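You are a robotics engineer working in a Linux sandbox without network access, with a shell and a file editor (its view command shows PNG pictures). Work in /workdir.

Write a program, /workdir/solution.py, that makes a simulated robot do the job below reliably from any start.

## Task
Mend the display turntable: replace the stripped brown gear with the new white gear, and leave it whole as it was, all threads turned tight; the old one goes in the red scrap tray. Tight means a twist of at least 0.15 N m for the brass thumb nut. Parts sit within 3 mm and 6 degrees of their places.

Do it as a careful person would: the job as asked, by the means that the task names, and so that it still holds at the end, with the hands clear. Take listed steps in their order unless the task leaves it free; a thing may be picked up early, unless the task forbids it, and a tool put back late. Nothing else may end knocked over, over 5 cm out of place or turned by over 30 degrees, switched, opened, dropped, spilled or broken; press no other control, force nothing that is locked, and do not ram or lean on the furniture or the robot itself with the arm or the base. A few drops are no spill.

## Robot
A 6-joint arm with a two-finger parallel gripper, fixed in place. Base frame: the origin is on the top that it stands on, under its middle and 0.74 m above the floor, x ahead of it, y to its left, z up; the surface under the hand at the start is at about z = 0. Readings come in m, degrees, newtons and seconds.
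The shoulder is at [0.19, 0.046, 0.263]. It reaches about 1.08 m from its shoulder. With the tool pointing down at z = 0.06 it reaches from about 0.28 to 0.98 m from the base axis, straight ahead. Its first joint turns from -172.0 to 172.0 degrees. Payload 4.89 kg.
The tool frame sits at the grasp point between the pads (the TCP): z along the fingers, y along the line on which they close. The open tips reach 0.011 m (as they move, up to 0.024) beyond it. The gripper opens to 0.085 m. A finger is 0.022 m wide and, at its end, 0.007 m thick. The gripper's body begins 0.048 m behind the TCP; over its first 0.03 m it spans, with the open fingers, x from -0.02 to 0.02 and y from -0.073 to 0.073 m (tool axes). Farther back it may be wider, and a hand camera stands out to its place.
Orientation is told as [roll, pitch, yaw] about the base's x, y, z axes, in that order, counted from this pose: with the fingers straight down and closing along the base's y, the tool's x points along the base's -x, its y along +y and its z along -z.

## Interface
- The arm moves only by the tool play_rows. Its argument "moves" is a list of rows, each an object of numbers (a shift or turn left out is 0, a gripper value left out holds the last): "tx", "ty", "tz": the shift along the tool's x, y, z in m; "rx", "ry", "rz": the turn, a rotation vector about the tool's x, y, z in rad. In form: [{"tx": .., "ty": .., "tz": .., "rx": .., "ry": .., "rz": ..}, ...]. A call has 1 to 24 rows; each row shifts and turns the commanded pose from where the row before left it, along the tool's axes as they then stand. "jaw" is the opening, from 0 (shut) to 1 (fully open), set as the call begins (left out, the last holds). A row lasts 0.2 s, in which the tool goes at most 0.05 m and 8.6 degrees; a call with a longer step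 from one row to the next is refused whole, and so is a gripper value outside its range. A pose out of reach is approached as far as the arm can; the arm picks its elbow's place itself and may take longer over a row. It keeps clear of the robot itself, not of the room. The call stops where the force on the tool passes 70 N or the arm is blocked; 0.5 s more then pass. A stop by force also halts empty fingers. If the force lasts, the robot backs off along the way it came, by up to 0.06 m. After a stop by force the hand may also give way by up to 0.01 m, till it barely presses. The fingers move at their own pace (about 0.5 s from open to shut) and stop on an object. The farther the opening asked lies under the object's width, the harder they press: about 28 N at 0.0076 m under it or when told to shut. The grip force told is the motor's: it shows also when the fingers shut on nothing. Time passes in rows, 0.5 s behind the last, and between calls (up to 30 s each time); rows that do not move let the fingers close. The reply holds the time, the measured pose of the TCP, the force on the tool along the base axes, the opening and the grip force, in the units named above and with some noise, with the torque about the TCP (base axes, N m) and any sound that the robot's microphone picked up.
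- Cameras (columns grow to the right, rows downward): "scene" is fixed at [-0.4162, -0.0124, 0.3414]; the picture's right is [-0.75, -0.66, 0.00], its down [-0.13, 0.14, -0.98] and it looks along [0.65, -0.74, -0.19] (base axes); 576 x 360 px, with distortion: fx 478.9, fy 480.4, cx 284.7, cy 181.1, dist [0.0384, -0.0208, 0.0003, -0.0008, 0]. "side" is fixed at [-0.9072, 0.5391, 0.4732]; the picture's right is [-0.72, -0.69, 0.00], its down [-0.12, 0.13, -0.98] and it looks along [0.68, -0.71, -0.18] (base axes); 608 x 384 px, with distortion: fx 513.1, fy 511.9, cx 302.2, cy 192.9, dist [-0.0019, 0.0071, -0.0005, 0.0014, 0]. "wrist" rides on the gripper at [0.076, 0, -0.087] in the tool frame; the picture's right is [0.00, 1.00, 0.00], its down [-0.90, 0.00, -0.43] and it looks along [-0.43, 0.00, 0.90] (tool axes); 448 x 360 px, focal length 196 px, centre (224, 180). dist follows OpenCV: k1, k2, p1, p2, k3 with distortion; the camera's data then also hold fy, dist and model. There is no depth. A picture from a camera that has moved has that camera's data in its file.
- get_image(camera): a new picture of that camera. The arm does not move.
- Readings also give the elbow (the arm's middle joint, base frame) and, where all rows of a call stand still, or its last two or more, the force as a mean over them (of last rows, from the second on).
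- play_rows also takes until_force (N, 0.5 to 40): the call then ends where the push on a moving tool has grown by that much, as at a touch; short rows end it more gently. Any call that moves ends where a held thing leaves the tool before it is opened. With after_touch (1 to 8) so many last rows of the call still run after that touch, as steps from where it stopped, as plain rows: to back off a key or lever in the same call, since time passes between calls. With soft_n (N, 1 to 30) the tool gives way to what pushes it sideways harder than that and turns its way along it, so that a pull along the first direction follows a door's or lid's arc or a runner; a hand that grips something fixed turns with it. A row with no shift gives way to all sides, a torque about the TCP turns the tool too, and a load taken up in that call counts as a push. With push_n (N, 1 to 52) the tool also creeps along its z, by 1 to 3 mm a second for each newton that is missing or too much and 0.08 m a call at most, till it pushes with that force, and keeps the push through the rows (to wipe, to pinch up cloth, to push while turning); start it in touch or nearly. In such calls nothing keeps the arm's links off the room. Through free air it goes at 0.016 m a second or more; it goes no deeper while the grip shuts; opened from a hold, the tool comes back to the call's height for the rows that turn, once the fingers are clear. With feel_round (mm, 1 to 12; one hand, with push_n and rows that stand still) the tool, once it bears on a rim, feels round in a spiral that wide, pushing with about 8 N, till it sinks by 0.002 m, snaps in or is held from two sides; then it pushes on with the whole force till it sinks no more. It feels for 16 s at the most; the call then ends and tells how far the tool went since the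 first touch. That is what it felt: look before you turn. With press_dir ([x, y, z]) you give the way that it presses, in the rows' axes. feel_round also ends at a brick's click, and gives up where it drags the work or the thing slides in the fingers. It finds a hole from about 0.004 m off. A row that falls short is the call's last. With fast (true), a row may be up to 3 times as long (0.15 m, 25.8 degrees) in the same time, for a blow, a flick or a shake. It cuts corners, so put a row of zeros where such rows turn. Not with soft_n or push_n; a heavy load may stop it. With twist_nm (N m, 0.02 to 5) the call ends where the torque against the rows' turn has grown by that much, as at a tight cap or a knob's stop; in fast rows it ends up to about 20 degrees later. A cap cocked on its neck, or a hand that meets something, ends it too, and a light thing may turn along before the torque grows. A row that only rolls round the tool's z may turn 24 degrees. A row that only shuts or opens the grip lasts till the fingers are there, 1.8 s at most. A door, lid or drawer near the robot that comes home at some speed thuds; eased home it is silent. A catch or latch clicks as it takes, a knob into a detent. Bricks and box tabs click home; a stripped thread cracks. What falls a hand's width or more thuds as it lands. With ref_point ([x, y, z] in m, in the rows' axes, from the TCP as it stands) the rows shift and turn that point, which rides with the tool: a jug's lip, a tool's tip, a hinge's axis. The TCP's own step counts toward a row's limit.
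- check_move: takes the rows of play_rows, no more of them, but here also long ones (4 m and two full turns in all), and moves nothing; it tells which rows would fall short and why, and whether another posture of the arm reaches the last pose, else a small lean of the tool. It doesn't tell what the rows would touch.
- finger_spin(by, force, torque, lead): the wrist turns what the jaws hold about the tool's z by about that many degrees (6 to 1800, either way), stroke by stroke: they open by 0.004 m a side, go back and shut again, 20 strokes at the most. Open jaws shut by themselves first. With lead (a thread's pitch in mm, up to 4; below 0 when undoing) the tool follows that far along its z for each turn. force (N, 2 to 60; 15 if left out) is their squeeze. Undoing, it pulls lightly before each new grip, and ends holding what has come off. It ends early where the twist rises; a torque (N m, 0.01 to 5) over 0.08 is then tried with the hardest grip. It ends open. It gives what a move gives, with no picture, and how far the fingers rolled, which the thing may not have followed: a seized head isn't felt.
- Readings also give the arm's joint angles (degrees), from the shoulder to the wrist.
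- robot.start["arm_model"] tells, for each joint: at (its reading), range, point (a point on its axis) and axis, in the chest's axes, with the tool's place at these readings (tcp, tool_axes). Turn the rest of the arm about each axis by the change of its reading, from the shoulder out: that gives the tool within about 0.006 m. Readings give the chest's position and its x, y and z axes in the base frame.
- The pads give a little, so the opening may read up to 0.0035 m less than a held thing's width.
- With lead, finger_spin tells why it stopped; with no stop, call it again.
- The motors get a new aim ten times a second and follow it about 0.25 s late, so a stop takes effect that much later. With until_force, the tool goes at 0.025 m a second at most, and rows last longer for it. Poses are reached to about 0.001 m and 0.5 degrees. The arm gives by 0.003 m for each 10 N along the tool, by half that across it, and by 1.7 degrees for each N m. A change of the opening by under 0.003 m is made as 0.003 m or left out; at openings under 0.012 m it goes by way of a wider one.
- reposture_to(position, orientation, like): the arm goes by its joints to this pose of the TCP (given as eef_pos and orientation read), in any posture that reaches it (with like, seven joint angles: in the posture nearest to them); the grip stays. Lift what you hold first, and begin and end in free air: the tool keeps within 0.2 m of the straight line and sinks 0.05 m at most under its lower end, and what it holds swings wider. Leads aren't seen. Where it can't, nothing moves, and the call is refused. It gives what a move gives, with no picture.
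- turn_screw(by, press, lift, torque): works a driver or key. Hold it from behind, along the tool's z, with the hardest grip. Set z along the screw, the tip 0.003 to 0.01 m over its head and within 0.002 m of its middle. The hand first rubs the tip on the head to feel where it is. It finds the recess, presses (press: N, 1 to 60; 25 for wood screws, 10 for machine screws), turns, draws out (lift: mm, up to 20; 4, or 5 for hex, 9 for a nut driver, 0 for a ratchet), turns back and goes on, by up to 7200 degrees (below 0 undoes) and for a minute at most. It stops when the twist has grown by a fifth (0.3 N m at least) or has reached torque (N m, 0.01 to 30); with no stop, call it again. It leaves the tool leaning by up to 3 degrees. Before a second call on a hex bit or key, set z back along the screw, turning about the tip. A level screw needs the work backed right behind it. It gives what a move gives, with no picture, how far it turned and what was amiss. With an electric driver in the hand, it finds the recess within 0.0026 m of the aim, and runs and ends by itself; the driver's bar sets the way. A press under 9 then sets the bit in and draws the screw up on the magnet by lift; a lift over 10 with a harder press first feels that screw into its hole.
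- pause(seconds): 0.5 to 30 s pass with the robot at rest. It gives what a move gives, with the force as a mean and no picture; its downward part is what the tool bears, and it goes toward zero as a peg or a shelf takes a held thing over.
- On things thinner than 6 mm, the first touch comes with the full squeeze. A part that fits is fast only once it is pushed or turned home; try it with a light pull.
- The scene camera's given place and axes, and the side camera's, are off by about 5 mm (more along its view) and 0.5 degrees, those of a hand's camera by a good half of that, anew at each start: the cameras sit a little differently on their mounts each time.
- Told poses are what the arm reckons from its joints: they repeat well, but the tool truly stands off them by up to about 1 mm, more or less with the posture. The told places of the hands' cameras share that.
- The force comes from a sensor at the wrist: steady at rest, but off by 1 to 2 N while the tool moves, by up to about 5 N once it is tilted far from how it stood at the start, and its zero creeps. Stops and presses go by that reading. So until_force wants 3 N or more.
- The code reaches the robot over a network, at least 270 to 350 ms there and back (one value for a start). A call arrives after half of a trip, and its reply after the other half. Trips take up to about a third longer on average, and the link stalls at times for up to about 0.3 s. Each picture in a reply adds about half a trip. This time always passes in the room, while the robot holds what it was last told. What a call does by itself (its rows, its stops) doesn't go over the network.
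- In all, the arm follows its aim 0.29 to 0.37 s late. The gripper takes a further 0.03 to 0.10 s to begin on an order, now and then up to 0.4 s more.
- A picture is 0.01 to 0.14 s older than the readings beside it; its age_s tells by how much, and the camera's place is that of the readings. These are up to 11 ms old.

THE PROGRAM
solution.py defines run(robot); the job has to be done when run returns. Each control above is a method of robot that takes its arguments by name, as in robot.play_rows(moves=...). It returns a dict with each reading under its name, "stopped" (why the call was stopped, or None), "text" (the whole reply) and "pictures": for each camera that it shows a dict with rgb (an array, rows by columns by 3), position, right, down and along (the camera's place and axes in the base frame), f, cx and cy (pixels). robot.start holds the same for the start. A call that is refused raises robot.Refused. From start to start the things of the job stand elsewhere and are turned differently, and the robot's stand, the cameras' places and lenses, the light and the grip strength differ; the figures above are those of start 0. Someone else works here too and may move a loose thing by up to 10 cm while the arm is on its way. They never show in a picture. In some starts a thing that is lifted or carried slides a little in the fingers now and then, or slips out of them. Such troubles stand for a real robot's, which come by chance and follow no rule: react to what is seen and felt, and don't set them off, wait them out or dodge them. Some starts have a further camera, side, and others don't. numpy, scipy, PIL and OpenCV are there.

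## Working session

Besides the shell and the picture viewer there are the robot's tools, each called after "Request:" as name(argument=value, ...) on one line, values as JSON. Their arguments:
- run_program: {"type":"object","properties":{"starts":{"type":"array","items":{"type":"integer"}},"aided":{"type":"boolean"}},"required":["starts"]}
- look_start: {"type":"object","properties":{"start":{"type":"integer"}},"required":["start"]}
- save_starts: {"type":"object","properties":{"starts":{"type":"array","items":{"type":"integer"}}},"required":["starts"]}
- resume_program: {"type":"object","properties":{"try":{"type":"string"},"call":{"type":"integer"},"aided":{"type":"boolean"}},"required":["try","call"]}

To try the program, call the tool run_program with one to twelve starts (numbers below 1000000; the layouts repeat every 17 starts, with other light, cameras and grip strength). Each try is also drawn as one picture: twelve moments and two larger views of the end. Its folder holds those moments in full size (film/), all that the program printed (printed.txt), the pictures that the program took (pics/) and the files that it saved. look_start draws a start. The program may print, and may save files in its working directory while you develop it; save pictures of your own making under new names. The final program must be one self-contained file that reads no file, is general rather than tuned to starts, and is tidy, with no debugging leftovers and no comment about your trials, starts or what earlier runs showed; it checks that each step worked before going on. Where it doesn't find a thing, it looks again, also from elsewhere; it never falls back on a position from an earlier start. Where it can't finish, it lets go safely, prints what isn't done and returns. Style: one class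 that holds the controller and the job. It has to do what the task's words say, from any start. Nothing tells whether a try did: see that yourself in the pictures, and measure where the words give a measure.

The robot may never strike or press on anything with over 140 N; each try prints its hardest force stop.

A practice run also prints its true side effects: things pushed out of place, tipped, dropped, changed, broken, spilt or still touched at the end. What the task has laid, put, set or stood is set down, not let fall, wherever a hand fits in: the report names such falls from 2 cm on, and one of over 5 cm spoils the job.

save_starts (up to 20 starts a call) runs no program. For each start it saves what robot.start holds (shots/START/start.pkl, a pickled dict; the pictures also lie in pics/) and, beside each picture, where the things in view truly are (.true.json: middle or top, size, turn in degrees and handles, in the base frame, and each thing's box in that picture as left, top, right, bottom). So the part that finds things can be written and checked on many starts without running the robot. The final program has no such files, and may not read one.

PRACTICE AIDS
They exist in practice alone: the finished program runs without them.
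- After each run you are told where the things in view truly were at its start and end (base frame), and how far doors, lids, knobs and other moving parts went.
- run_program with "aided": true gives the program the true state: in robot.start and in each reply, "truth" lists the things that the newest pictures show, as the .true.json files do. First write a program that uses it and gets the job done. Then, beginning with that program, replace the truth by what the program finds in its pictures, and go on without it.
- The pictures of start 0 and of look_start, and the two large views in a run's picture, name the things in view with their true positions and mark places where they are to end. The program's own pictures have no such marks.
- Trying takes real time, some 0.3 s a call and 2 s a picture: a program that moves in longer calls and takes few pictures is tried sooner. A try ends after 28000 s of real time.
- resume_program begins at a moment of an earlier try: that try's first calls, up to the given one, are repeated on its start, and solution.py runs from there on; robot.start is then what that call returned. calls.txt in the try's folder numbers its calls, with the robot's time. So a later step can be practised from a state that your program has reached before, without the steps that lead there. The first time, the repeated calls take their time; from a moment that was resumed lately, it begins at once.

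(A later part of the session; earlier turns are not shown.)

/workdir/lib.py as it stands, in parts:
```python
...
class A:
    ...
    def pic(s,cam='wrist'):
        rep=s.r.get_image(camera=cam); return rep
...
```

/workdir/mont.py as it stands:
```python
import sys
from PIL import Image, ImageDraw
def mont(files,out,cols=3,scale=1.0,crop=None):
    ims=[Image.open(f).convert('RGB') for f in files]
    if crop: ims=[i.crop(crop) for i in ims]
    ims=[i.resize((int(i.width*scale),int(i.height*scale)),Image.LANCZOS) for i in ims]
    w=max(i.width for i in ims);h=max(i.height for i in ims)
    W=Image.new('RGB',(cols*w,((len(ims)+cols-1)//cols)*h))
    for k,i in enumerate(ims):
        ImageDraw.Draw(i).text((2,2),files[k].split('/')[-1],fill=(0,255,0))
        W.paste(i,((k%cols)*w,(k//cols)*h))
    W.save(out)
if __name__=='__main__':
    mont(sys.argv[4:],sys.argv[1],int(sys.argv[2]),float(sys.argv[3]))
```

View /workdir/tmp/m.png

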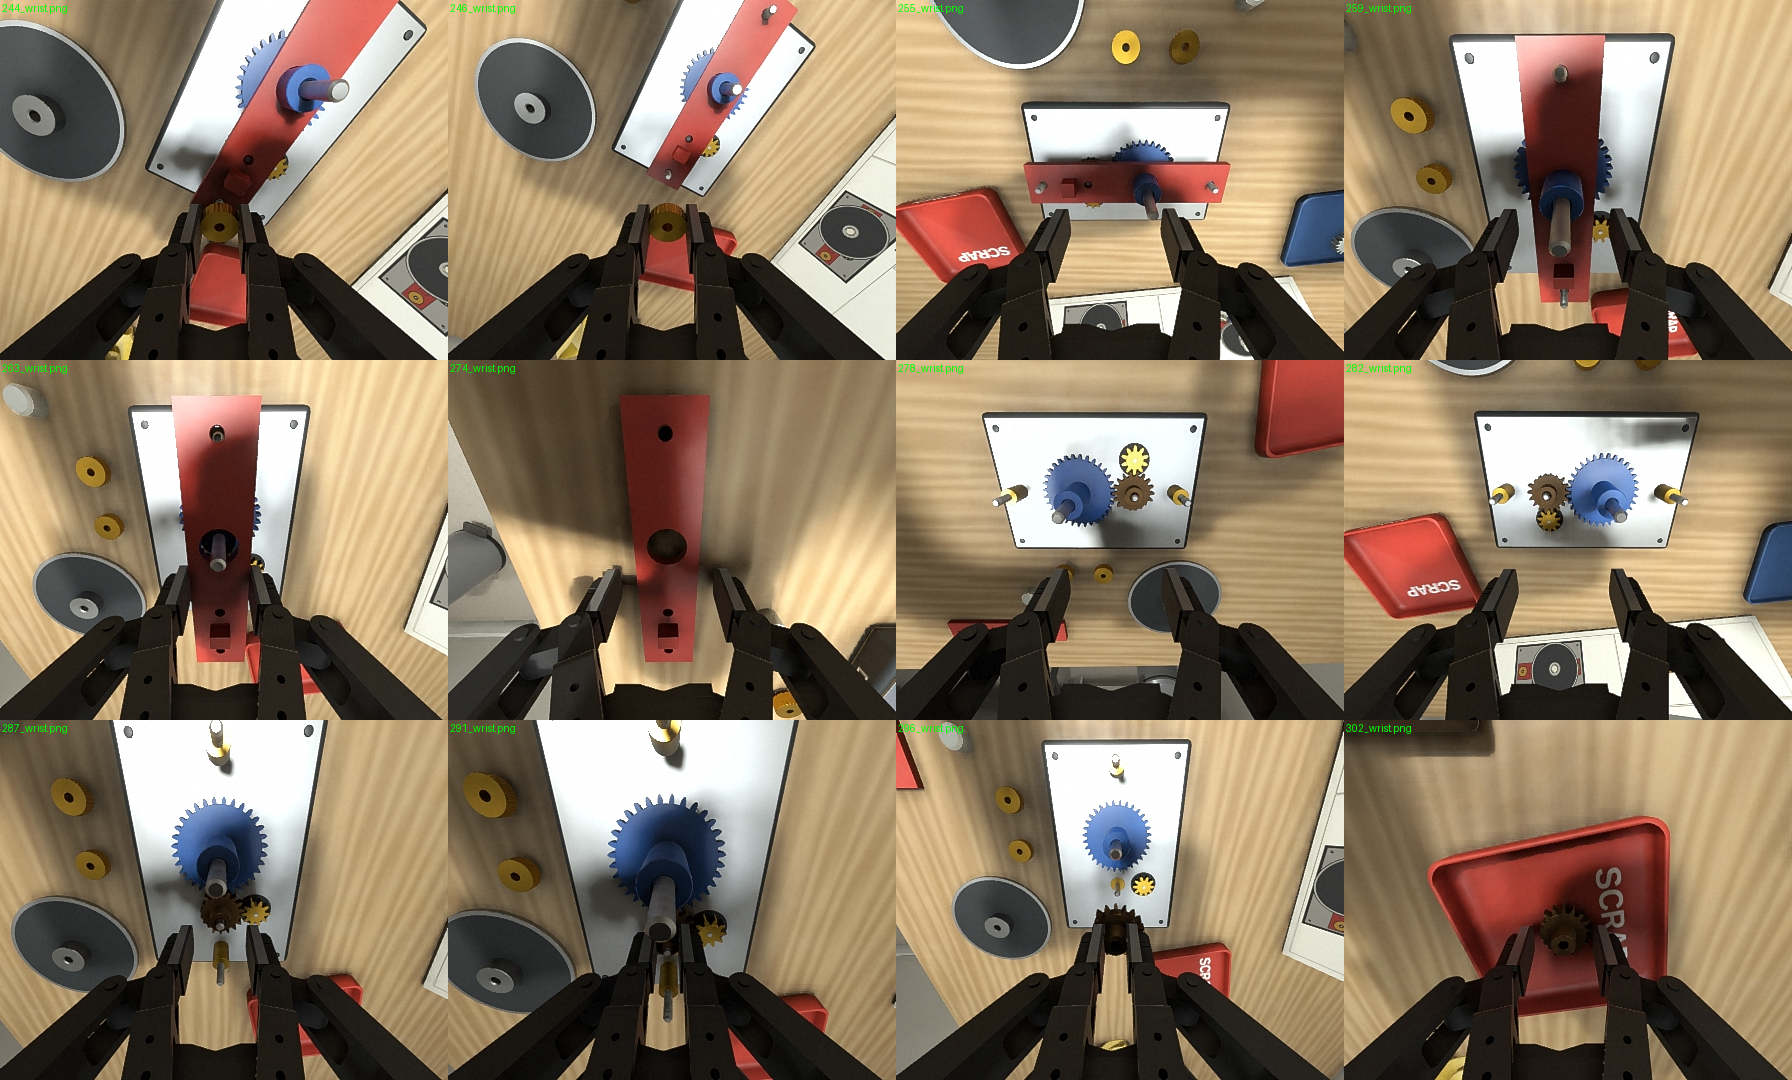

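```bash
cd /workdir; python3 -c "
import json,glob,pickle,numpy as np
from mont import mont
fs=[glob.glob('shots/%d/pics/*wrist.png'%s)[0] for s in range(17)]
mont(fs,'tmp/m.png',6,0.7)
for s in range(17):
    st=pickle.load(open('shots/%d/start.pkl'%s,'rb'))
    T={}
    for f in glob.glob('shots/%d/pics/*.true.json'%s):
        d=json.load(open(f)); d=d if isinstance(d,list) else d.get('things',d)
        for t in d: T[t['name']]=t
    g=lambda n:(T[n].get('centre') or T[n].get('top'))[:2]+[T[n].get('yaw')] if n in T else None
    print(s,st['eef_pos'],st['orientation'][2],'base',g('turntable base'),'tray',g('red scrap tray'),'gear',g('new white gear'),[(k[:8],g(k)) for k in T if 'leaf' in k or 'sheet' in k or 'card' in k], T['turntable base']['size'] if 'turntable base' in T else None)
print(T.keys())
"
```

```text
0 [0.3162, -0.3258, 0.353] 0.1 base [0.161, -0.61, -121.0] tray [0.311, -0.934, -76.0] gear [0.285, -0.42, -150.0] [] [0.194, 0.132, 0.107]
1 [0.4165, -0.2102, 0.2882] 0.0 base [0.287, -0.618, -132.0] tray [0.27, -0.87, -85.0] gear [0.311, -0.338, -178.0] [] [0.194, 0.132, 0.107]
2 [0.0303, -0.4525, 0.2851] 0.0 base [0.294, -0.69, -49.0] tray [0.343, -0.909, -100.0] gear [0.303, -0.389, -37.0] [] [0.194, 0.132, 0.107]
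3 [0.173, -0.4674, 0.3628] -0.1 base [0.163, -0.613, -104.0] tray [0.271, -0.904, -103.0] gear [0.291, -0.392, -102.0] [] [0.194, 0.132, 0.107]
4 [0.5253, 0.1361, 0.3411] 0.0 base [0.659, 0.209, -2.0] tray [0.868, 0.306, 10.0] gear [0.35, 0.331, -92.0] [] [0.194, 0.132, 0.107]
5 [0.1378, -0.4158, 0.3895] 0.0 base [0.282, -0.468, -146.0] tray [0.309, -0.703, -80.0] gear [0.316, -0.191, -60.0] [] [0.194, 0.132, 0.107]
6 [0.0178, -0.5301, 0.3051] 0.0 base [0.245, -0.534, -117.0] tray [0.293, -0.746, -89.0] gear [0.296, -0.178, -167.0] [] [0.194, 0.132, 0.107]
7 [0.0604, -0.5136, 0.3289] 0.3 base [0.193, -0.59, -68.0] tray [0.355, -0.934, -127.0] gear [0.339, -0.389, 113.0] [] [0.194, 0.132, 0.107]
8 [0.2689, -0.4282, 0.3866] 0.0 base [0.334, -0.703, -71.0] tray [0.277, -0.928, -102.0] gear [0.323, -0.362, -75.0] [('turntabl', [0.559, -0.584, -93.0])] [0.194, 0.132, 0.107]
9 [-0.0489, -0.5684, 0.3119] 0.0 base [0.257, -0.559, -76.0] tray [0.319, -0.791, -98.0] gear [0.302, -0.275, -86.0] [] [0.194, 0.132, 0.107]
10 [0.3882, -0.3244, 0.3584] 0.0 base [0.15, -0.575, -69.0] tray [0.338, -0.857, -118.0] gear [0.295, -0.365, 95.0] [('turntabl', [0.557, -0.596, -86.0])] [0.194, 0.132, 0.107]
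11 [-0.0946, -0.7705, 0.263] 0.0 base [0.308, -0.476, -82.0] tray [0.278, -0.752, -105.0] gear [0.301, -0.21, -56.0] [] [0.194, 0.132, 0.107]
12 [0.3272, -0.3878, 0.3161] 0.1 base [0.331, -0.676, -61.0] tray [0.279, -0.921, -91.0] gear [0.298, -0.373, -111.0] [('turntabl', [0.571, -0.686, -90.0])] [0.194, 0.132, 0.107]
13 [0.5929, -0.1757, 0.2864] 0.0 base [0.652, 0.206, 42.0] tray [0.873, 0.302, -12.0] gear [0.351, 0.353, 142.0] [] [0.194, 0.132, 0.107]
14 [0.4701, -0.2599, 0.3132] 0.0 base [0.193, -0.631, -86.0] tray [0.268, -0.869, -75.0] gear [0.357, -0.44, 122.0] [('turntabl', [0.53, -0.587, -89.0])] [0.194, 0.132, 0.107]
15 [0.1718, -0.5855, 0.374] 0.0 base [0.209, -0.512, -30.0] tray [0.27, -0.72, -94.0] gear [0.333, -0.217, 133.0] [] [0.194, 0.132, 0.107]
16 [0.0589, -0.4507, 0.2845] 0.0 base [0.308, -0.521, -96.0] tray [0.341, -0.784, -75.0] gear [0.273, -0.26, -126.0] [] [0.194, 0.132, 0.107]
dict_keys(['turntable base', 'large blue gear', 'new white gear', 'red gear bridge', 'turntable platter', 'brass thumb nut', 'white spindle cap', 'stripped brown gear', 'red scrap tray', 'blue spares tray'])
```

View /workdir/tmp/m.png

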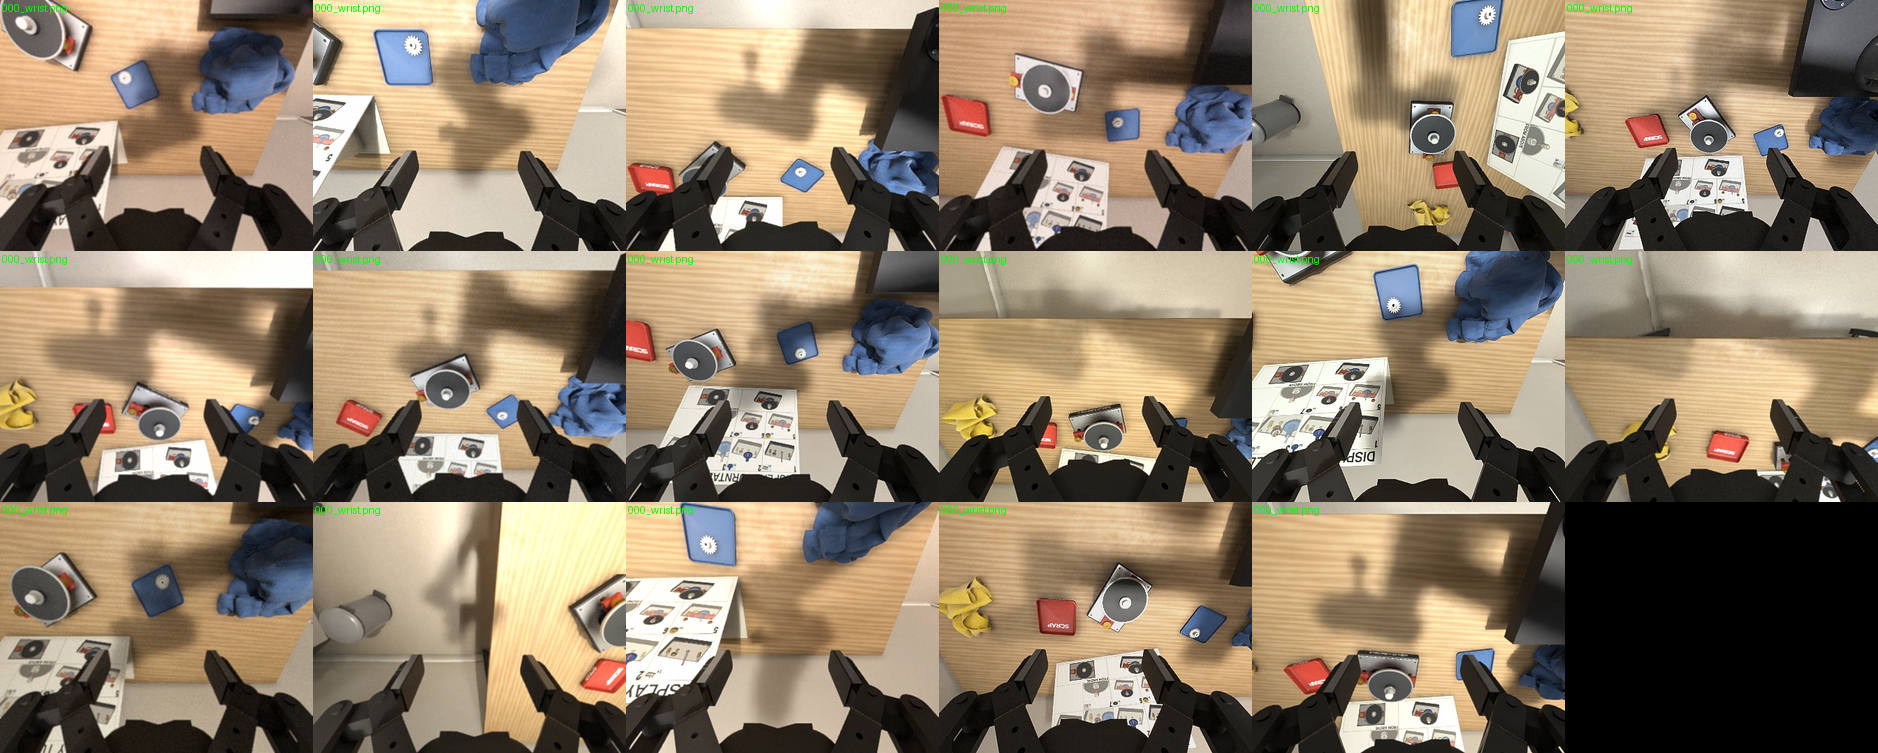

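```bash
cd /workdir
cat > data.py <<'E'
import json,glob,numpy as np,cv2
from scipy.spatial.transform import Rotation as Rot
def load(run):
    fs=sorted(glob.glob(run+'/pics/*_wrist.png'))[1:]
    L=json.load(open(run+'/log.json'))
    for e,f in zip(L,fs):
        e['file']=f; e['pic']=dict(e['cam'],rgb=cv2.imread(f)[:,:,::-1].copy())
    return L
def truth(e,name): return [t for t in e['truth'] if t['name']==name]
E
python3 -c "
from data import *
for s in (0,2,3,5,6,7):
    L=load('runs/013_start%d'%s); out=[]
    for e in L[::6]:
        im=e['pic']['rgb'].astype(float)[:200].reshape(-1,3); r=im[:,0]/(im[:,1]+1); b=im[:,2]/(im[:,1]+1)
        m=(r>1.08)&(r<1.6)&(b>0.5)&(b<0.9)&(im[:,1]>90)&(im[:,0]<245)
        d=(r>1.08)&(r<1.7)&(b>0.45)&(b<0.9)&(im[:,1]<70)&(im[:,1]>30)
        out.append('%.2f/%.2f(%d;%.2f/%.2f)'%(np.median(r[m]),np.median(b[m]),np.median(im[m,1]),np.median(r[d]),np.median(b[d])))
    print(s,L[0]['cam']['f'],*out)
"
```

```text
0 195.6 1.26/0.75(169;1.36/0.67) 1.27/0.74(158;1.16/0.85) 1.27/0.76(152;1.37/0.66) 1.27/0.73(166;1.36/0.67) 1.28/0.74(156;1.33/0.71) 1.22/0.76(173;1.36/0.66) 1.26/0.76(173;1.37/0.66) 1.26/0.76(168;1.36/0.66) 1.27/0.74(163;1.35/0.66)
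2 195.6 1.17/0.77(183;1.16/0.79) 1.18/0.76(153;1.19/0.78) 1.19/0.75(162;1.25/0.67) 1.18/0.76(182;1.15/0.79) 1.18/0.76(159;1.14/0.80) 1.19/0.75(167;1.26/0.67) 1.19/0.75(121;1.25/0.67) 1.19/0.75(164;1.25/0.67) 1.18/0.76(182;1.26/0.67) 1.19/0.75(148;1.23/0.71)
3 195.6 1.25/0.77(152;1.33/0.68) 1.24/0.77(161;1.14/0.87) 1.25/0.77(132;1.34/0.68) 1.23/0.77(181;1.33/0.68) 1.26/0.76(168;1.31/0.72) 1.22/0.77(182;1.35/0.67) 1.25/0.77(138;1.36/0.68) 1.25/0.77(132;1.35/0.69) 1.24/0.77(177;1.33/0.69)
5 195.6 1.16/0.79(162;1.17/0.81) 1.16/0.79(167;1.17/0.79) 1.17/0.79(122;1.23/0.70) 1.16/0.79(142;1.23/0.75) 1.16/0.79(169;1.17/0.78) 1.17/0.78(150;1.23/0.70) 1.17/0.78(135;1.24/0.69) 1.17/0.79(123;1.24/0.70) 1.17/0.79(132;1.23/0.71) 1.17/0.79(146;1.23/0.72)
6 195.6 1.20/0.77(156;1.21/0.76) 1.19/0.78(179;1.18/0.80) 1.20/0.77(119;1.27/0.70) 1.19/0.78(173;1.25/0.72) 1.20/0.78(181;1.18/0.80) 1.20/0.77(142;1.28/0.68) 1.21/0.76(108;1.28/0.68) 1.20/0.78(114;1.26/0.70) 1.20/0.77(113;1.26/0.70) 1.20/0.77(142;1.27/0.71)
7 195.6 1.16/0.77(180;1.25/0.67) 1.17/0.76(187;1.26/0.68) 1.17/0.76(173;1.25/0.67) 1.16/0.77(188;1.25/0.68) 1.17/0.77(186;1.25/0.68) 1.17/0.76(167;1.26/0.67) 1.18/0.75(128;1.25/0.67) 1.18/0.75(146;1.25/0.68) 1.16/0.77(191;1.26/0.67) 1.17/0.77(181;1.25/0.69)
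```

```bash
cd /workdir; cat > rect.py <<'E'
from data import *
def rect(pic,c,Y,z,half=(0.11,0.08),res=0.00025):
    xs=np.arange(-half[0],half[0],res); ys=np.arange(half[1],-half[1],-res)
    X,Yy=np.meshgrid(xs,ys); a=np.radians(Y)
    P=np.stack([c[0]+X*np.cos(a)-Yy*np.sin(a),c[1]+X*np.sin(a)+Yy*np.cos(a),X*0+z],-1)-pic['position']
    d=P@np.array(pic['along']); u=pic['cx']+pic['f']*(P@np.array(pic['right']))/d; v=pic['cy']+pic['f']*(P@np.array(pic['down']))/d
    im=cv2.remap(pic['rgb'],u.astype('f4'),v.astype('f4'),cv2.INTER_CUBIC)
    for k in range(-10,11):
        x=int(round((half[0]+k*0.01)/res)); y=int(round((half[1]-k*0.01)/res))
        for j in range(-8,9): cv2.circle(im,(x,int(round((half[1]-j*0.01)/res))),1,(0,255,0) if k and j else (255,0,255),-1)
    return im
def loadpic(f):
    d=json.load(open(f[:-4]+'.json')); d['rgb']=cv2.imread(f)[:,:,::-1].copy(); return d
if __name__=='__main__':
    L=load('runs/013_start5'); t=truth(L[24],'turntable base')[0]
    a=[rect(L[24]['pic'],t['centre'],t['yaw'],z) for z in (0.026,0.059)]
    p=loadpic('runs/009_start4/pics/278_wrist.png'); print({k:v for k,v in p.items() if k!='rgb'})
    b=[rect(p,(0.658,0.208),-1.5,z) for z in (0.026,0.037)]
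    cv2.imwrite('tmp/m.png',np.vstack([np.hstack(a),np.hstack(b)])[:,:,::-1])
E
python3 rect.py
```

```text
{'position': [0.6783, 0.2458, 0.2222], 'right': [0.9997, -0.0237, -0.0012], 'down': [-0.0209, -0.9027, 0.4298], 'along': [-0.0113, -0.4296, -0.9029], 'f': 195.6, 'cx': 224.0, 'cy': 180.0, 'age_s': 0.05}
```

View /workdir/tmp/m.png

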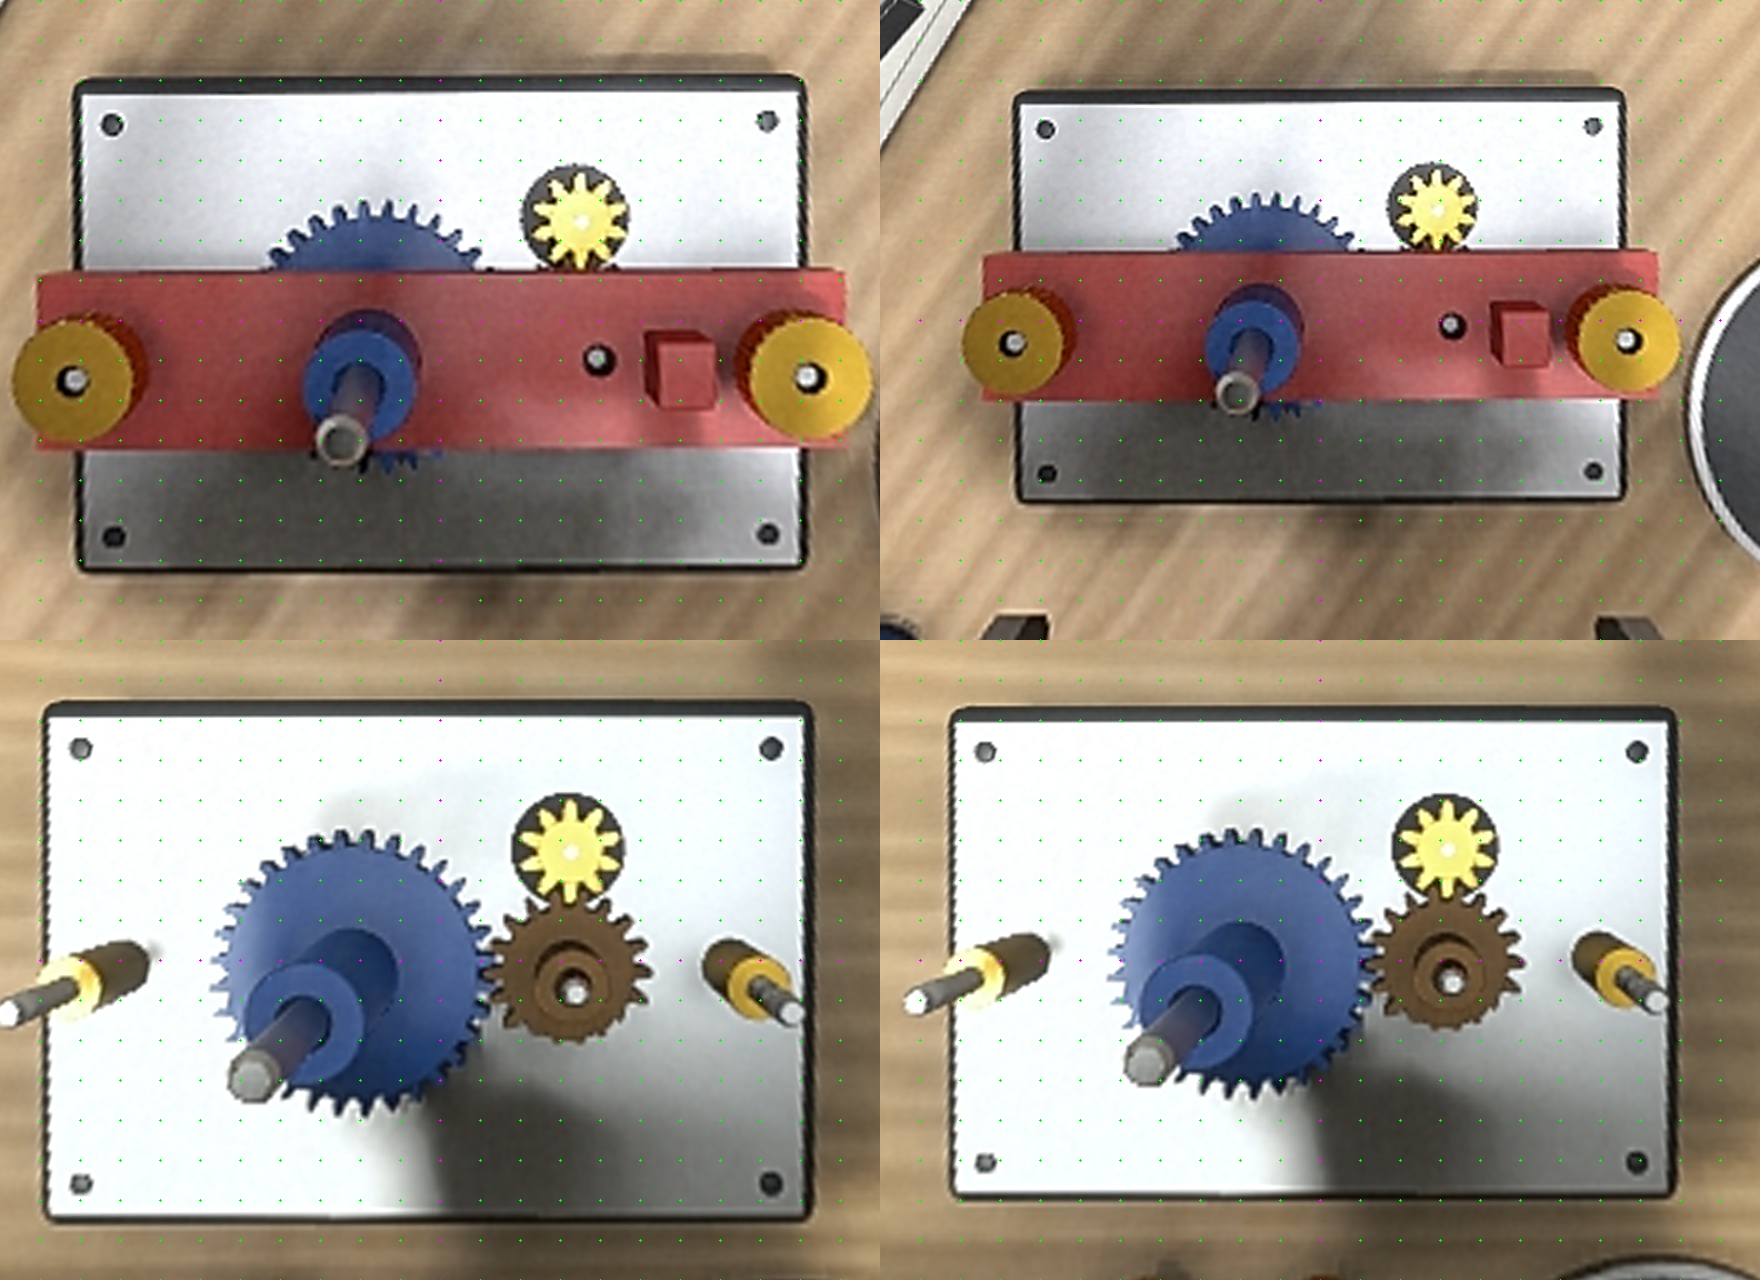

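```bash
cd /workdir; cat > bundle.py <<'E'
from rect import *
from scipy.optimize import least_squares
from scipy.ndimage import map_coordinates
import sys
def wood(rgb):
    im=rgb.astype(float)[:200].reshape(-1,3); r=im[:,0]/(im[:,1]+1); b=im[:,2]/(im[:,1]+1)
    m=(r>1.08)&(r<1.6)&(b>0.5)&(b<0.9)&(im[:,1]>90)&(im[:,0]<245)
    return np.array([1.18/np.median(r[m]),1,0.77/np.median(b[m])])
def cues(rgb,gain):
    im=cv2.GaussianBlur(rgb.astype('f4')*gain.astype('f4'),(0,0),0.6); R,G,B=im[...,0],im[...,1],im[...,2]
    return dict(light=(R+G+B)/3,red=R-2*G+B+8*0,brass=(1.6*G-0.5*R-1.3*B),blue=(B-R),white=np.minimum((B-0.62*R)/0.38,(R-0.4*B)/0.6))
def ring(s,n=None):
    x,y,hx,hy,r=s[:5]
    if hx==0:
        a=np.arange(n)*2*np.pi/n; N=np.c_[np.cos(a),np.sin(a)]; return np.array([x,y])+r*N,N
    P=[];N=[]
    for (nx,ny),k in zip(((1,0),(-1,0),(0,1),(0,-1)),(n[1],n[1],n[0],n[0])):
        t=np.linspace(-0.92,0.92,k); P.append(np.c_[x+nx*hx+t*hx*abs(ny),y+ny*hy+t*hy*abs(nx)]); N.append(np.tile([nx,ny],(k,1)))
    return np.vstack(P),np.vstack(N).astype(float)
def count(s): return max(16,int(2*np.pi*s[4]/0.002)) if s[2]==0 else (int(s[2]/0.001),int(s[3]/0.001))
def camera(pic,d):
    A=np.array([pic['right'],pic['down'],pic['along']]).T
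    return np.array(pic['position'])+A@d[:3],A@Rot.from_rotvec(d[3:6]).as_matrix(),pic['f']*(1+d[6])
def proj(cam,P):
    Q=(P-cam[0])@cam[1]; return np.array([223.5,179.5])+OFF+cam[2]*Q[:,:2]/Q[:,2:]
OFF=0.0
def place(pose,P): return P@Rot.from_euler('z',pose[2]).as_matrix().T+[pose[0],pose[1],0]
def fingers(w):
    m=np.ones((360,448),np.uint8); a=w/2*196/0.128
    for sg in (-1,1):
        cv2.fillPoly(m,[np.array([(224+sg*x,y) for x,y in ((a*0.93-5,196),(a+20,196),(a+32,225),(a+60,238),(224,300-60*w/0.085+35),(224,360),(0,360),(0,296),(a*1.15-5,296),(a-5,250))],np.int32)],0)
    return m
def measure(v,solids,pose,d,reach):
    cam=camera(v['pic'],d); C=Rot.from_euler('z',-pose[2]).apply(cam[0]-[pose[0],pose[1],0]); out=[]
    for i,s in enumerate(solids):
        if not s[7]: continue
        n=count(s); P,N=ring(s,n); low=((C[:2]-P)*N).sum(1)>0; z=np.where(low,s[5],s[6]); P=np.c_[P,z]; ok=np.ones(len(P),bool)
        for j,o in enumerate(solids):
            if j==i or o[6]<=s[5]+0.001 or o[5]==o[6]: continue
            for h in np.linspace(o[5],o[6],5):
                t=(h-z)/(C[2]-z); Q=P[:,:2]+t[:,None]*(C[:2]-P[:,:2]); q=np.abs(Q-o[:2])-o[2:4]
                ok&=~((t>0)&(np.linalg.norm(np.maximum(q,0),axis=1)+np.minimum(q.max(1),0)<o[4]+0.002))
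        u=proj(cam,place(pose,P)); T=proj(cam,place(pose,P+np.c_[-N[:,1],N[:,0],0*z]*1e-4))-u; T/=np.linalg.norm(T,axis=1)[:,None]; m=np.c_[-T[:,1],T[:,0]]
        ok&=(u[:,0]>4)&(u[:,0]<443)&(u[:,1]>4)&(u[:,1]<355); ui=np.clip(u.round().astype(int),0,[447,359]); ok&=v['free'][ui[:,1],ui[:,0]]>0
        k=np.arange(-reach-1,reach+1.01,0.25); S=u[:,None]+k[None,:,None]*m[:,None]
        get=lambda c:map_coordinates(v['cues'][c],[S[...,1],S[...,0]],order=1,mode='nearest')
        pr=get(s[7])*s[8]; g=(pr[:,:-6]-pr[:,6:])/(get('light').mean(1)[:,None]+20); kk=k[3:-3]
        b=np.clip((g*np.exp(-0.5*(kk/reach)**2)).argmax(1),1,len(kk)-2); r=np.arange(len(b))
        for _ in range(3): b=np.clip(b+np.where(g[r,b+1]>g[r,b],1,np.where(g[r,b-1]>g[r,b],-1,0)),1,len(kk)-2)
        g0,g1,g2=g[r,b-1],g[r,b],g[r,b+1]; e=kk[b]+0.25*np.clip(0.5*(g0-g2)/np.minimum(g0-2*g1+g2,-1e-6),-1,1)
        ok&=(g1>0.08)&(g1>=g0)&(g1>=g2)
        out.append((i,n,np.flatnonzero(ok),low[ok],(u+e[:,None]*m)[ok],m[ok],np.minimum(g1[ok]/0.3,1)))
    return out
D0=dict(px=0.093,py=0.062,pz=0.026,sx=0.085,sy=0.054,sr=0.0027,sz=0.026,bx=0.088,by=0.019,bz0=0.051,nx=0.074,nr=0.0125,nz0=0.062,mx=-0.016,mr=0.061,mz=0.087,slr=0.011,pix=0.034,piy=0.028,pir=0.014,hx=0.034,hr=0.0035,nh=0.0032)
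def model(D,state):
    S=[(0,0,D['px'],D['py'],0,D['pz'],D['pz'],'light',1)]
    S+=[(a*D['sx'],b*D['sy'],0,0,D['sr'],D['sz'],D['sz'],'light',-1) for a in(-1,1) for b in(-1,1)]
    S+=[(D['mx'],0,0,0,0.004,0.03,0.107,None,0),(D['mx'],0,0,0,D['slr'],0.037,0.078,None,0),(D['mx'],0,0,0,0.034,0.029,0.037,None,0),(0.034,0,0,0,0.02,0.029,0.037,None,0)]
    S+=[(a*0.074,0,0,0,0.007,0.026,0.051,None,0) for a in(-1,1)]
    S+=[(D['pix'],D['piy'],0,0,D['pir'],D['pz'],D['pz'],'light',-1)]
    if 'bridge' in state: S+=[(0,0,D['bx'],D['by'],0,D['bz0'],0.059,'red',1),(D['hx'],0,0,0,D['hr'],0.059,0.059,'red',-1)]
    if 'nuts' in state: S+=[(a*D['nx'],0,0,0,D['nr'],0.073,0.073,'brass',1) for a in(-1,1)]+[(a*D['nx'],0,0,0,D['nr'],0.059,0.073,None,0) for a in(-1,1)]
    if 'platter' in state: S+=[(D['mx'],0,0,0,D['mr'],D['mz'],D['mz'],'light',-1),(D['mx'],0,0,0,0.0645,0.078,0.086,None,0),(D['mx'],0,0,0,0.012,0.09,0.114,None,0)]
    return [np.array(s[:7]+(0,0),object) if 0 else s for s in S]
def draw(v,obs,sc=3):
    im=cv2.resize(v['pic']['rgb'],None,fx=sc,fy=sc,interpolation=cv2.INTER_CUBIC)
    for o in obs:
        for u in o[4]: cv2.circle(im,tuple(((u+0.5)*sc-0.5).round().astype(int).tolist()),1,(0,255,0),-1)
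    return im
if __name__=='__main__':
    sets=[]; starts=(0,2,3,5,6,7)
    for k,s in enumerate(starts):
        L=load('runs/013_start%d'%s); g=wood(L[0]['pic']['rgb'])
        mk=lambda e:dict(pic=e['pic'],cues=cues(e['pic']['rgb'],g),free=fingers(e['w']))
        for tag,st in (('cal',('bridge','nuts','platter')),('cal2',('bridge','nuts'))):
            es=[e for e in L if e['tag']==tag]; t=truth(es[0],'turntable base')[0]
            if s==0 and tag=='cal2': st=('bridge','nuts','platter')
            sets.append(dict(k=k,state=st,views=[mk(e) for e in es],pose=np.array([*t['centre'][:2],np.radians(t['yaw'])])))
    free=[n for n in D0 if n not in('slr','nh','nz0')]
    x=np.r_[[D0[n] for n in free],np.zeros(8*len(starts)),np.concatenate([s['pose'] for s in sets])]
    def un(x): return dict(D0,**dict(zip(free,x))),x[len(free):len(free)+8*len(starts)].reshape(-1,8),x[len(free)+8*len(starts):].reshape(-1,3)
    FP=float(sys.argv[1])
    def res(x,split=False):
        D,dd,pp=un(x); R=[]
        for s,p in zip(sets,pp):
            M=model(D,s['state'])
            for v in s['views']:
                cam=camera(v['pic'],dd[s['k']])
                for i,n,idx,low,u,m,w in v['obs']:
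                    P=np.c_[ring(M[i],n)[0][idx],np.where(low,M[i][5],M[i][6])]
                    R.append(((((proj(cam,place(p,P))-u)*m).sum(1))+(dd[s['k']][7]*M[i][8] if M[i][7]=='light' else 0))*w/0.3)
        if split: return R
        return np.concatenate(R+[(dd/[0.004,0.004,0.008,0.007,0.007,0.007,FP,0.3]).ravel(),(x[:len(free)]-[D0[n] for n in free])/0.003])
    for reach in (7,4,2,1.5):
        D,dd,pp=un(x)
        for s,p in zip(sets,pp):
            for v in s['views']: v['obs']=measure(v,model(D,s['state']),p,dd[s['k']],reach)
        r=least_squares(res,x,loss='cauchy',f_scale=reach/1.5,x_scale='jac',max_nfev=8); x=r.x
        print(reach,len(r.fun),np.median(np.abs(r.fun))*0.3,r.cost)
    D,dd,pp=un(x); print({k:round(float(v)*1000,2) for k,v in D.items()})
    np.set_printoptions(precision=2,suppress=True,linewidth=200)
    for k,s in enumerate(starts): print(s,dd[k,:3]*1000,np.degrees(dd[k,3:6]),dd[k,6]*100,dd[k,7],[((p-t['pose'])*[1000,1000,57.3]) for p,t in zip(pp,sets) if t['k']==k])
    ims=[draw(v,v['obs'],2) for v in (sets[0]['views'][1],sets[6]['views'][2],sets[7]['views'][0],sets[7]['views'][1])]
    cv2.imwrite('tmp/m.png',np.vstack([np.hstack(ims[:2]),np.hstack(ims[2:])])[:,:,::-1])
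E
time python3 bundle.py 0.02
```

```text
7 18411 0.2582178470346552 43264.39874332724
4 19484 0.15870612309315427 7766.268281922813
2 14332 0.13374863338284593 2845.5212088676785
1.5 14140 0.1312120250634187 2389.093076368741
{'px': 91.99, 'py': 60.97, 'pz': 28.61, 'sx': 83.92, 'sy': 52.98, 'sr': 2.66, 'sz': 29.6, 'bx': 88.57, 'by': 19.12, 'bz0': 55.67, 'nx': 74.06, 'nr': 12.36, 'nz0': 62.0, 'mx': -16.07, 'mr': 60.86, 'mz': 307.68, 'slr': 11.0, 'pix': 34.9, 'piy': 28.5, 'pir': 14.0, 'hx': 34.59, 'hr': 3.11, 'nh': 3.2}
0 [ 0.79  0.97 -8.35] [-0.08  0.04  0.14] -0.3288180696072057 0.26974127051116914 [array([-0.73, -0.01, -0.47]), array([-0.7 ,  0.19, -0.5 ])]
2 [0.21 1.72 2.92] [0.17 0.01 0.41] -0.029729573204370262 0.11071441326798859 [array([-0.76,  0.95, -0.47]), array([ 0.34,  0.06, -0.5 ])]
3 [-0.33 -1.43  2.22] [-0.11 -0.07 -0.33] 0.18078112330641652 0.19639857351344914 [array([1.71, 0.49, 0.31]), array([1.57, 0.  , 0.51])]
5 [-0.21 -1.61 -9.75] [-0.25 -0.12  0.09] 0.17311669479508504 -0.10093142380257626 [array([ 0.34, -0.54,  0.16]), array([ 0.37, -0.45,  0.2 ])]
6 [1.08 0.38 2.05] [-0.09  0.01  0.19] 0.09539460001200695 0.26899713185652213 [array([ 0.74, -0.54, -0.67]), array([ 0.54, -1.31, -0.51])]
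7 [ 0.7  -0.99 -0.24] [-0.02 -0.16  0.42] 0.0846131823974882 0.19507099707832845 [array([-0.54, -0.57, -0.15]), array([-0.59, -0.5 , -0.18])]
real	1m26.358s
user	1m27.667s
sys	0m0.803s
```

View /workdir/tmp/m.png

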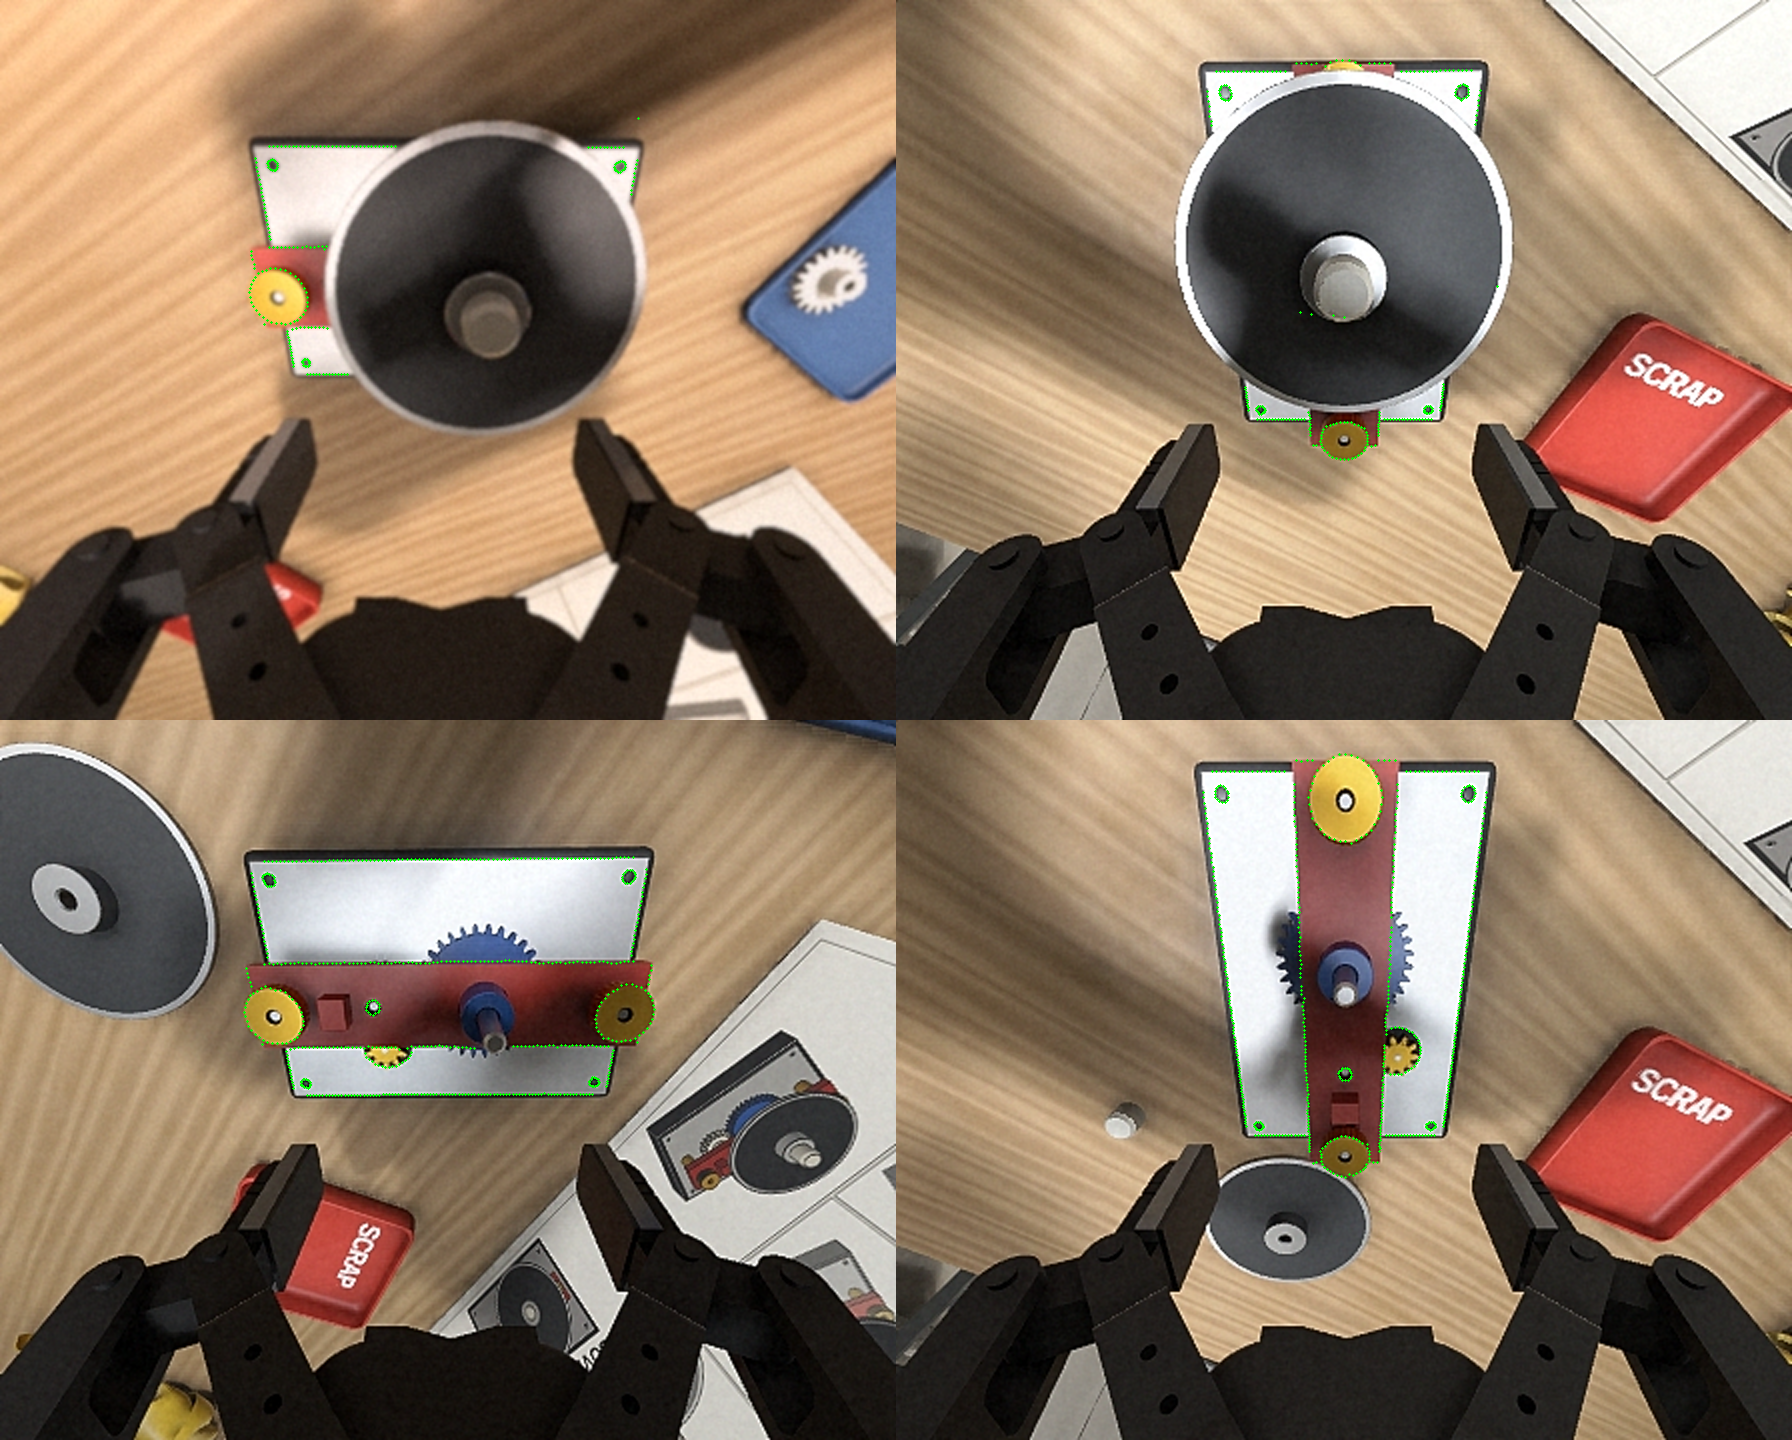

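```bash
cd /workdir; sed -i "s/0.0645,0.078,0.086,None/0.0645,0.078,0.080,None/; s/px=0.093,py=0.062,pz=0.026,sx=0.085,sy=0.054,sr=0.0027,sz=0.026/px=0.092,py=0.061,pz=0.0285,sx=0.084,sy=0.053,sr=0.0027,sz=0.0295/; s/mz=0.087/mz=0.085/; s/bz0=0.051/bz0=0.055/; s/for reach in (7,4,2,1.5)/for reach in (7,4,2.5,1.5,1.5)/; s/\[0.004,0.004,0.008,/[0.002,0.002,0.006,/" bundle.py; sed -i 's/for s in range(0)//' bundle.py; python3 - <<'E'
import re
s=open('/workdir/bundle.py').read()
s=s.replace("np.zeros(8*len(starts))","np.concatenate([[0,0,z/1000,0,0,0,0,0] for z in (-8,3,2,-9.7,2,0)])")
open('/workdir/bundle.py','w').write(s)
E
time python3 bundle.py 0.0001
```

```text
7 19633 0.15398546750608877 13812.111250596623
4 19604 0.13475233710593765 6026.812795657287
2.5 19457 0.13268358980840148 4084.195894758575
1.5 19422 0.13122420879781216 3103.82827553106
1.5 19404 0.1312557331703332 3093.378088375297
{'px': 91.59, 'py': 60.65, 'pz': 28.45, 'sx': 83.61, 'sy': 52.78, 'sr': 2.77, 'sz': 29.56, 'bx': 88.18, 'by': 19.04, 'bz0': 55.94, 'nx': 73.69, 'nr': 12.3, 'nz0': 62.0, 'mx': -15.99, 'mr': 61.71, 'mz': 83.95, 'slr': 11.0, 'pix': 34.78, 'piy': 28.37, 'pir': 14.11, 'hx': 34.44, 'hr': 3.09, 'nh': 3.2}
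0 [ 0.9   0.91 -8.04] [-0.03  0.07 -0.09] -0.002764970474827495 0.38369120501949555 [array([-0.73,  0.02, -0.24]), array([-0.67,  0.23, -0.27])]
2 [0.12 1.62 3.65] [0.19 0.06 0.31] -0.004129398064473534 0.24274067306122815 [array([-0.74,  0.98, -0.38]), array([ 0.33,  0.05, -0.39])]
3 [-0.32 -1.54  3.43] [-0.08 -0.09 -0.26] 0.000865747936158812 0.3102130391672052 [array([1.7 , 0.54, 0.23]), array([ 1.57, -0.01,  0.43])]
5 [-0.45 -1.6  -8.68] [-0.21 -0.1   0.23] 0.0013248028220481847 0.0605094930081095 [array([ 0.42, -0.52,  0.04]), array([ 0.36, -0.44,  0.08])]
6 [0.99 0.53 3.12] [-0.    0.05  0.11] -0.004384035244551136 0.3794000535929645 [array([ 0.76, -0.59, -0.6 ]), array([ 0.55, -1.31, -0.43])]
7 [ 0.69 -0.95  0.71] [ 0.04 -0.2   0.59] -0.00038340134400118524 0.3267648676197898 [array([-0.6 , -0.59, -0.3 ]), array([-0.59, -0.5 , -0.35])]
real	1m48.998s
user	1m51.913s
sys	0m1.005s
```

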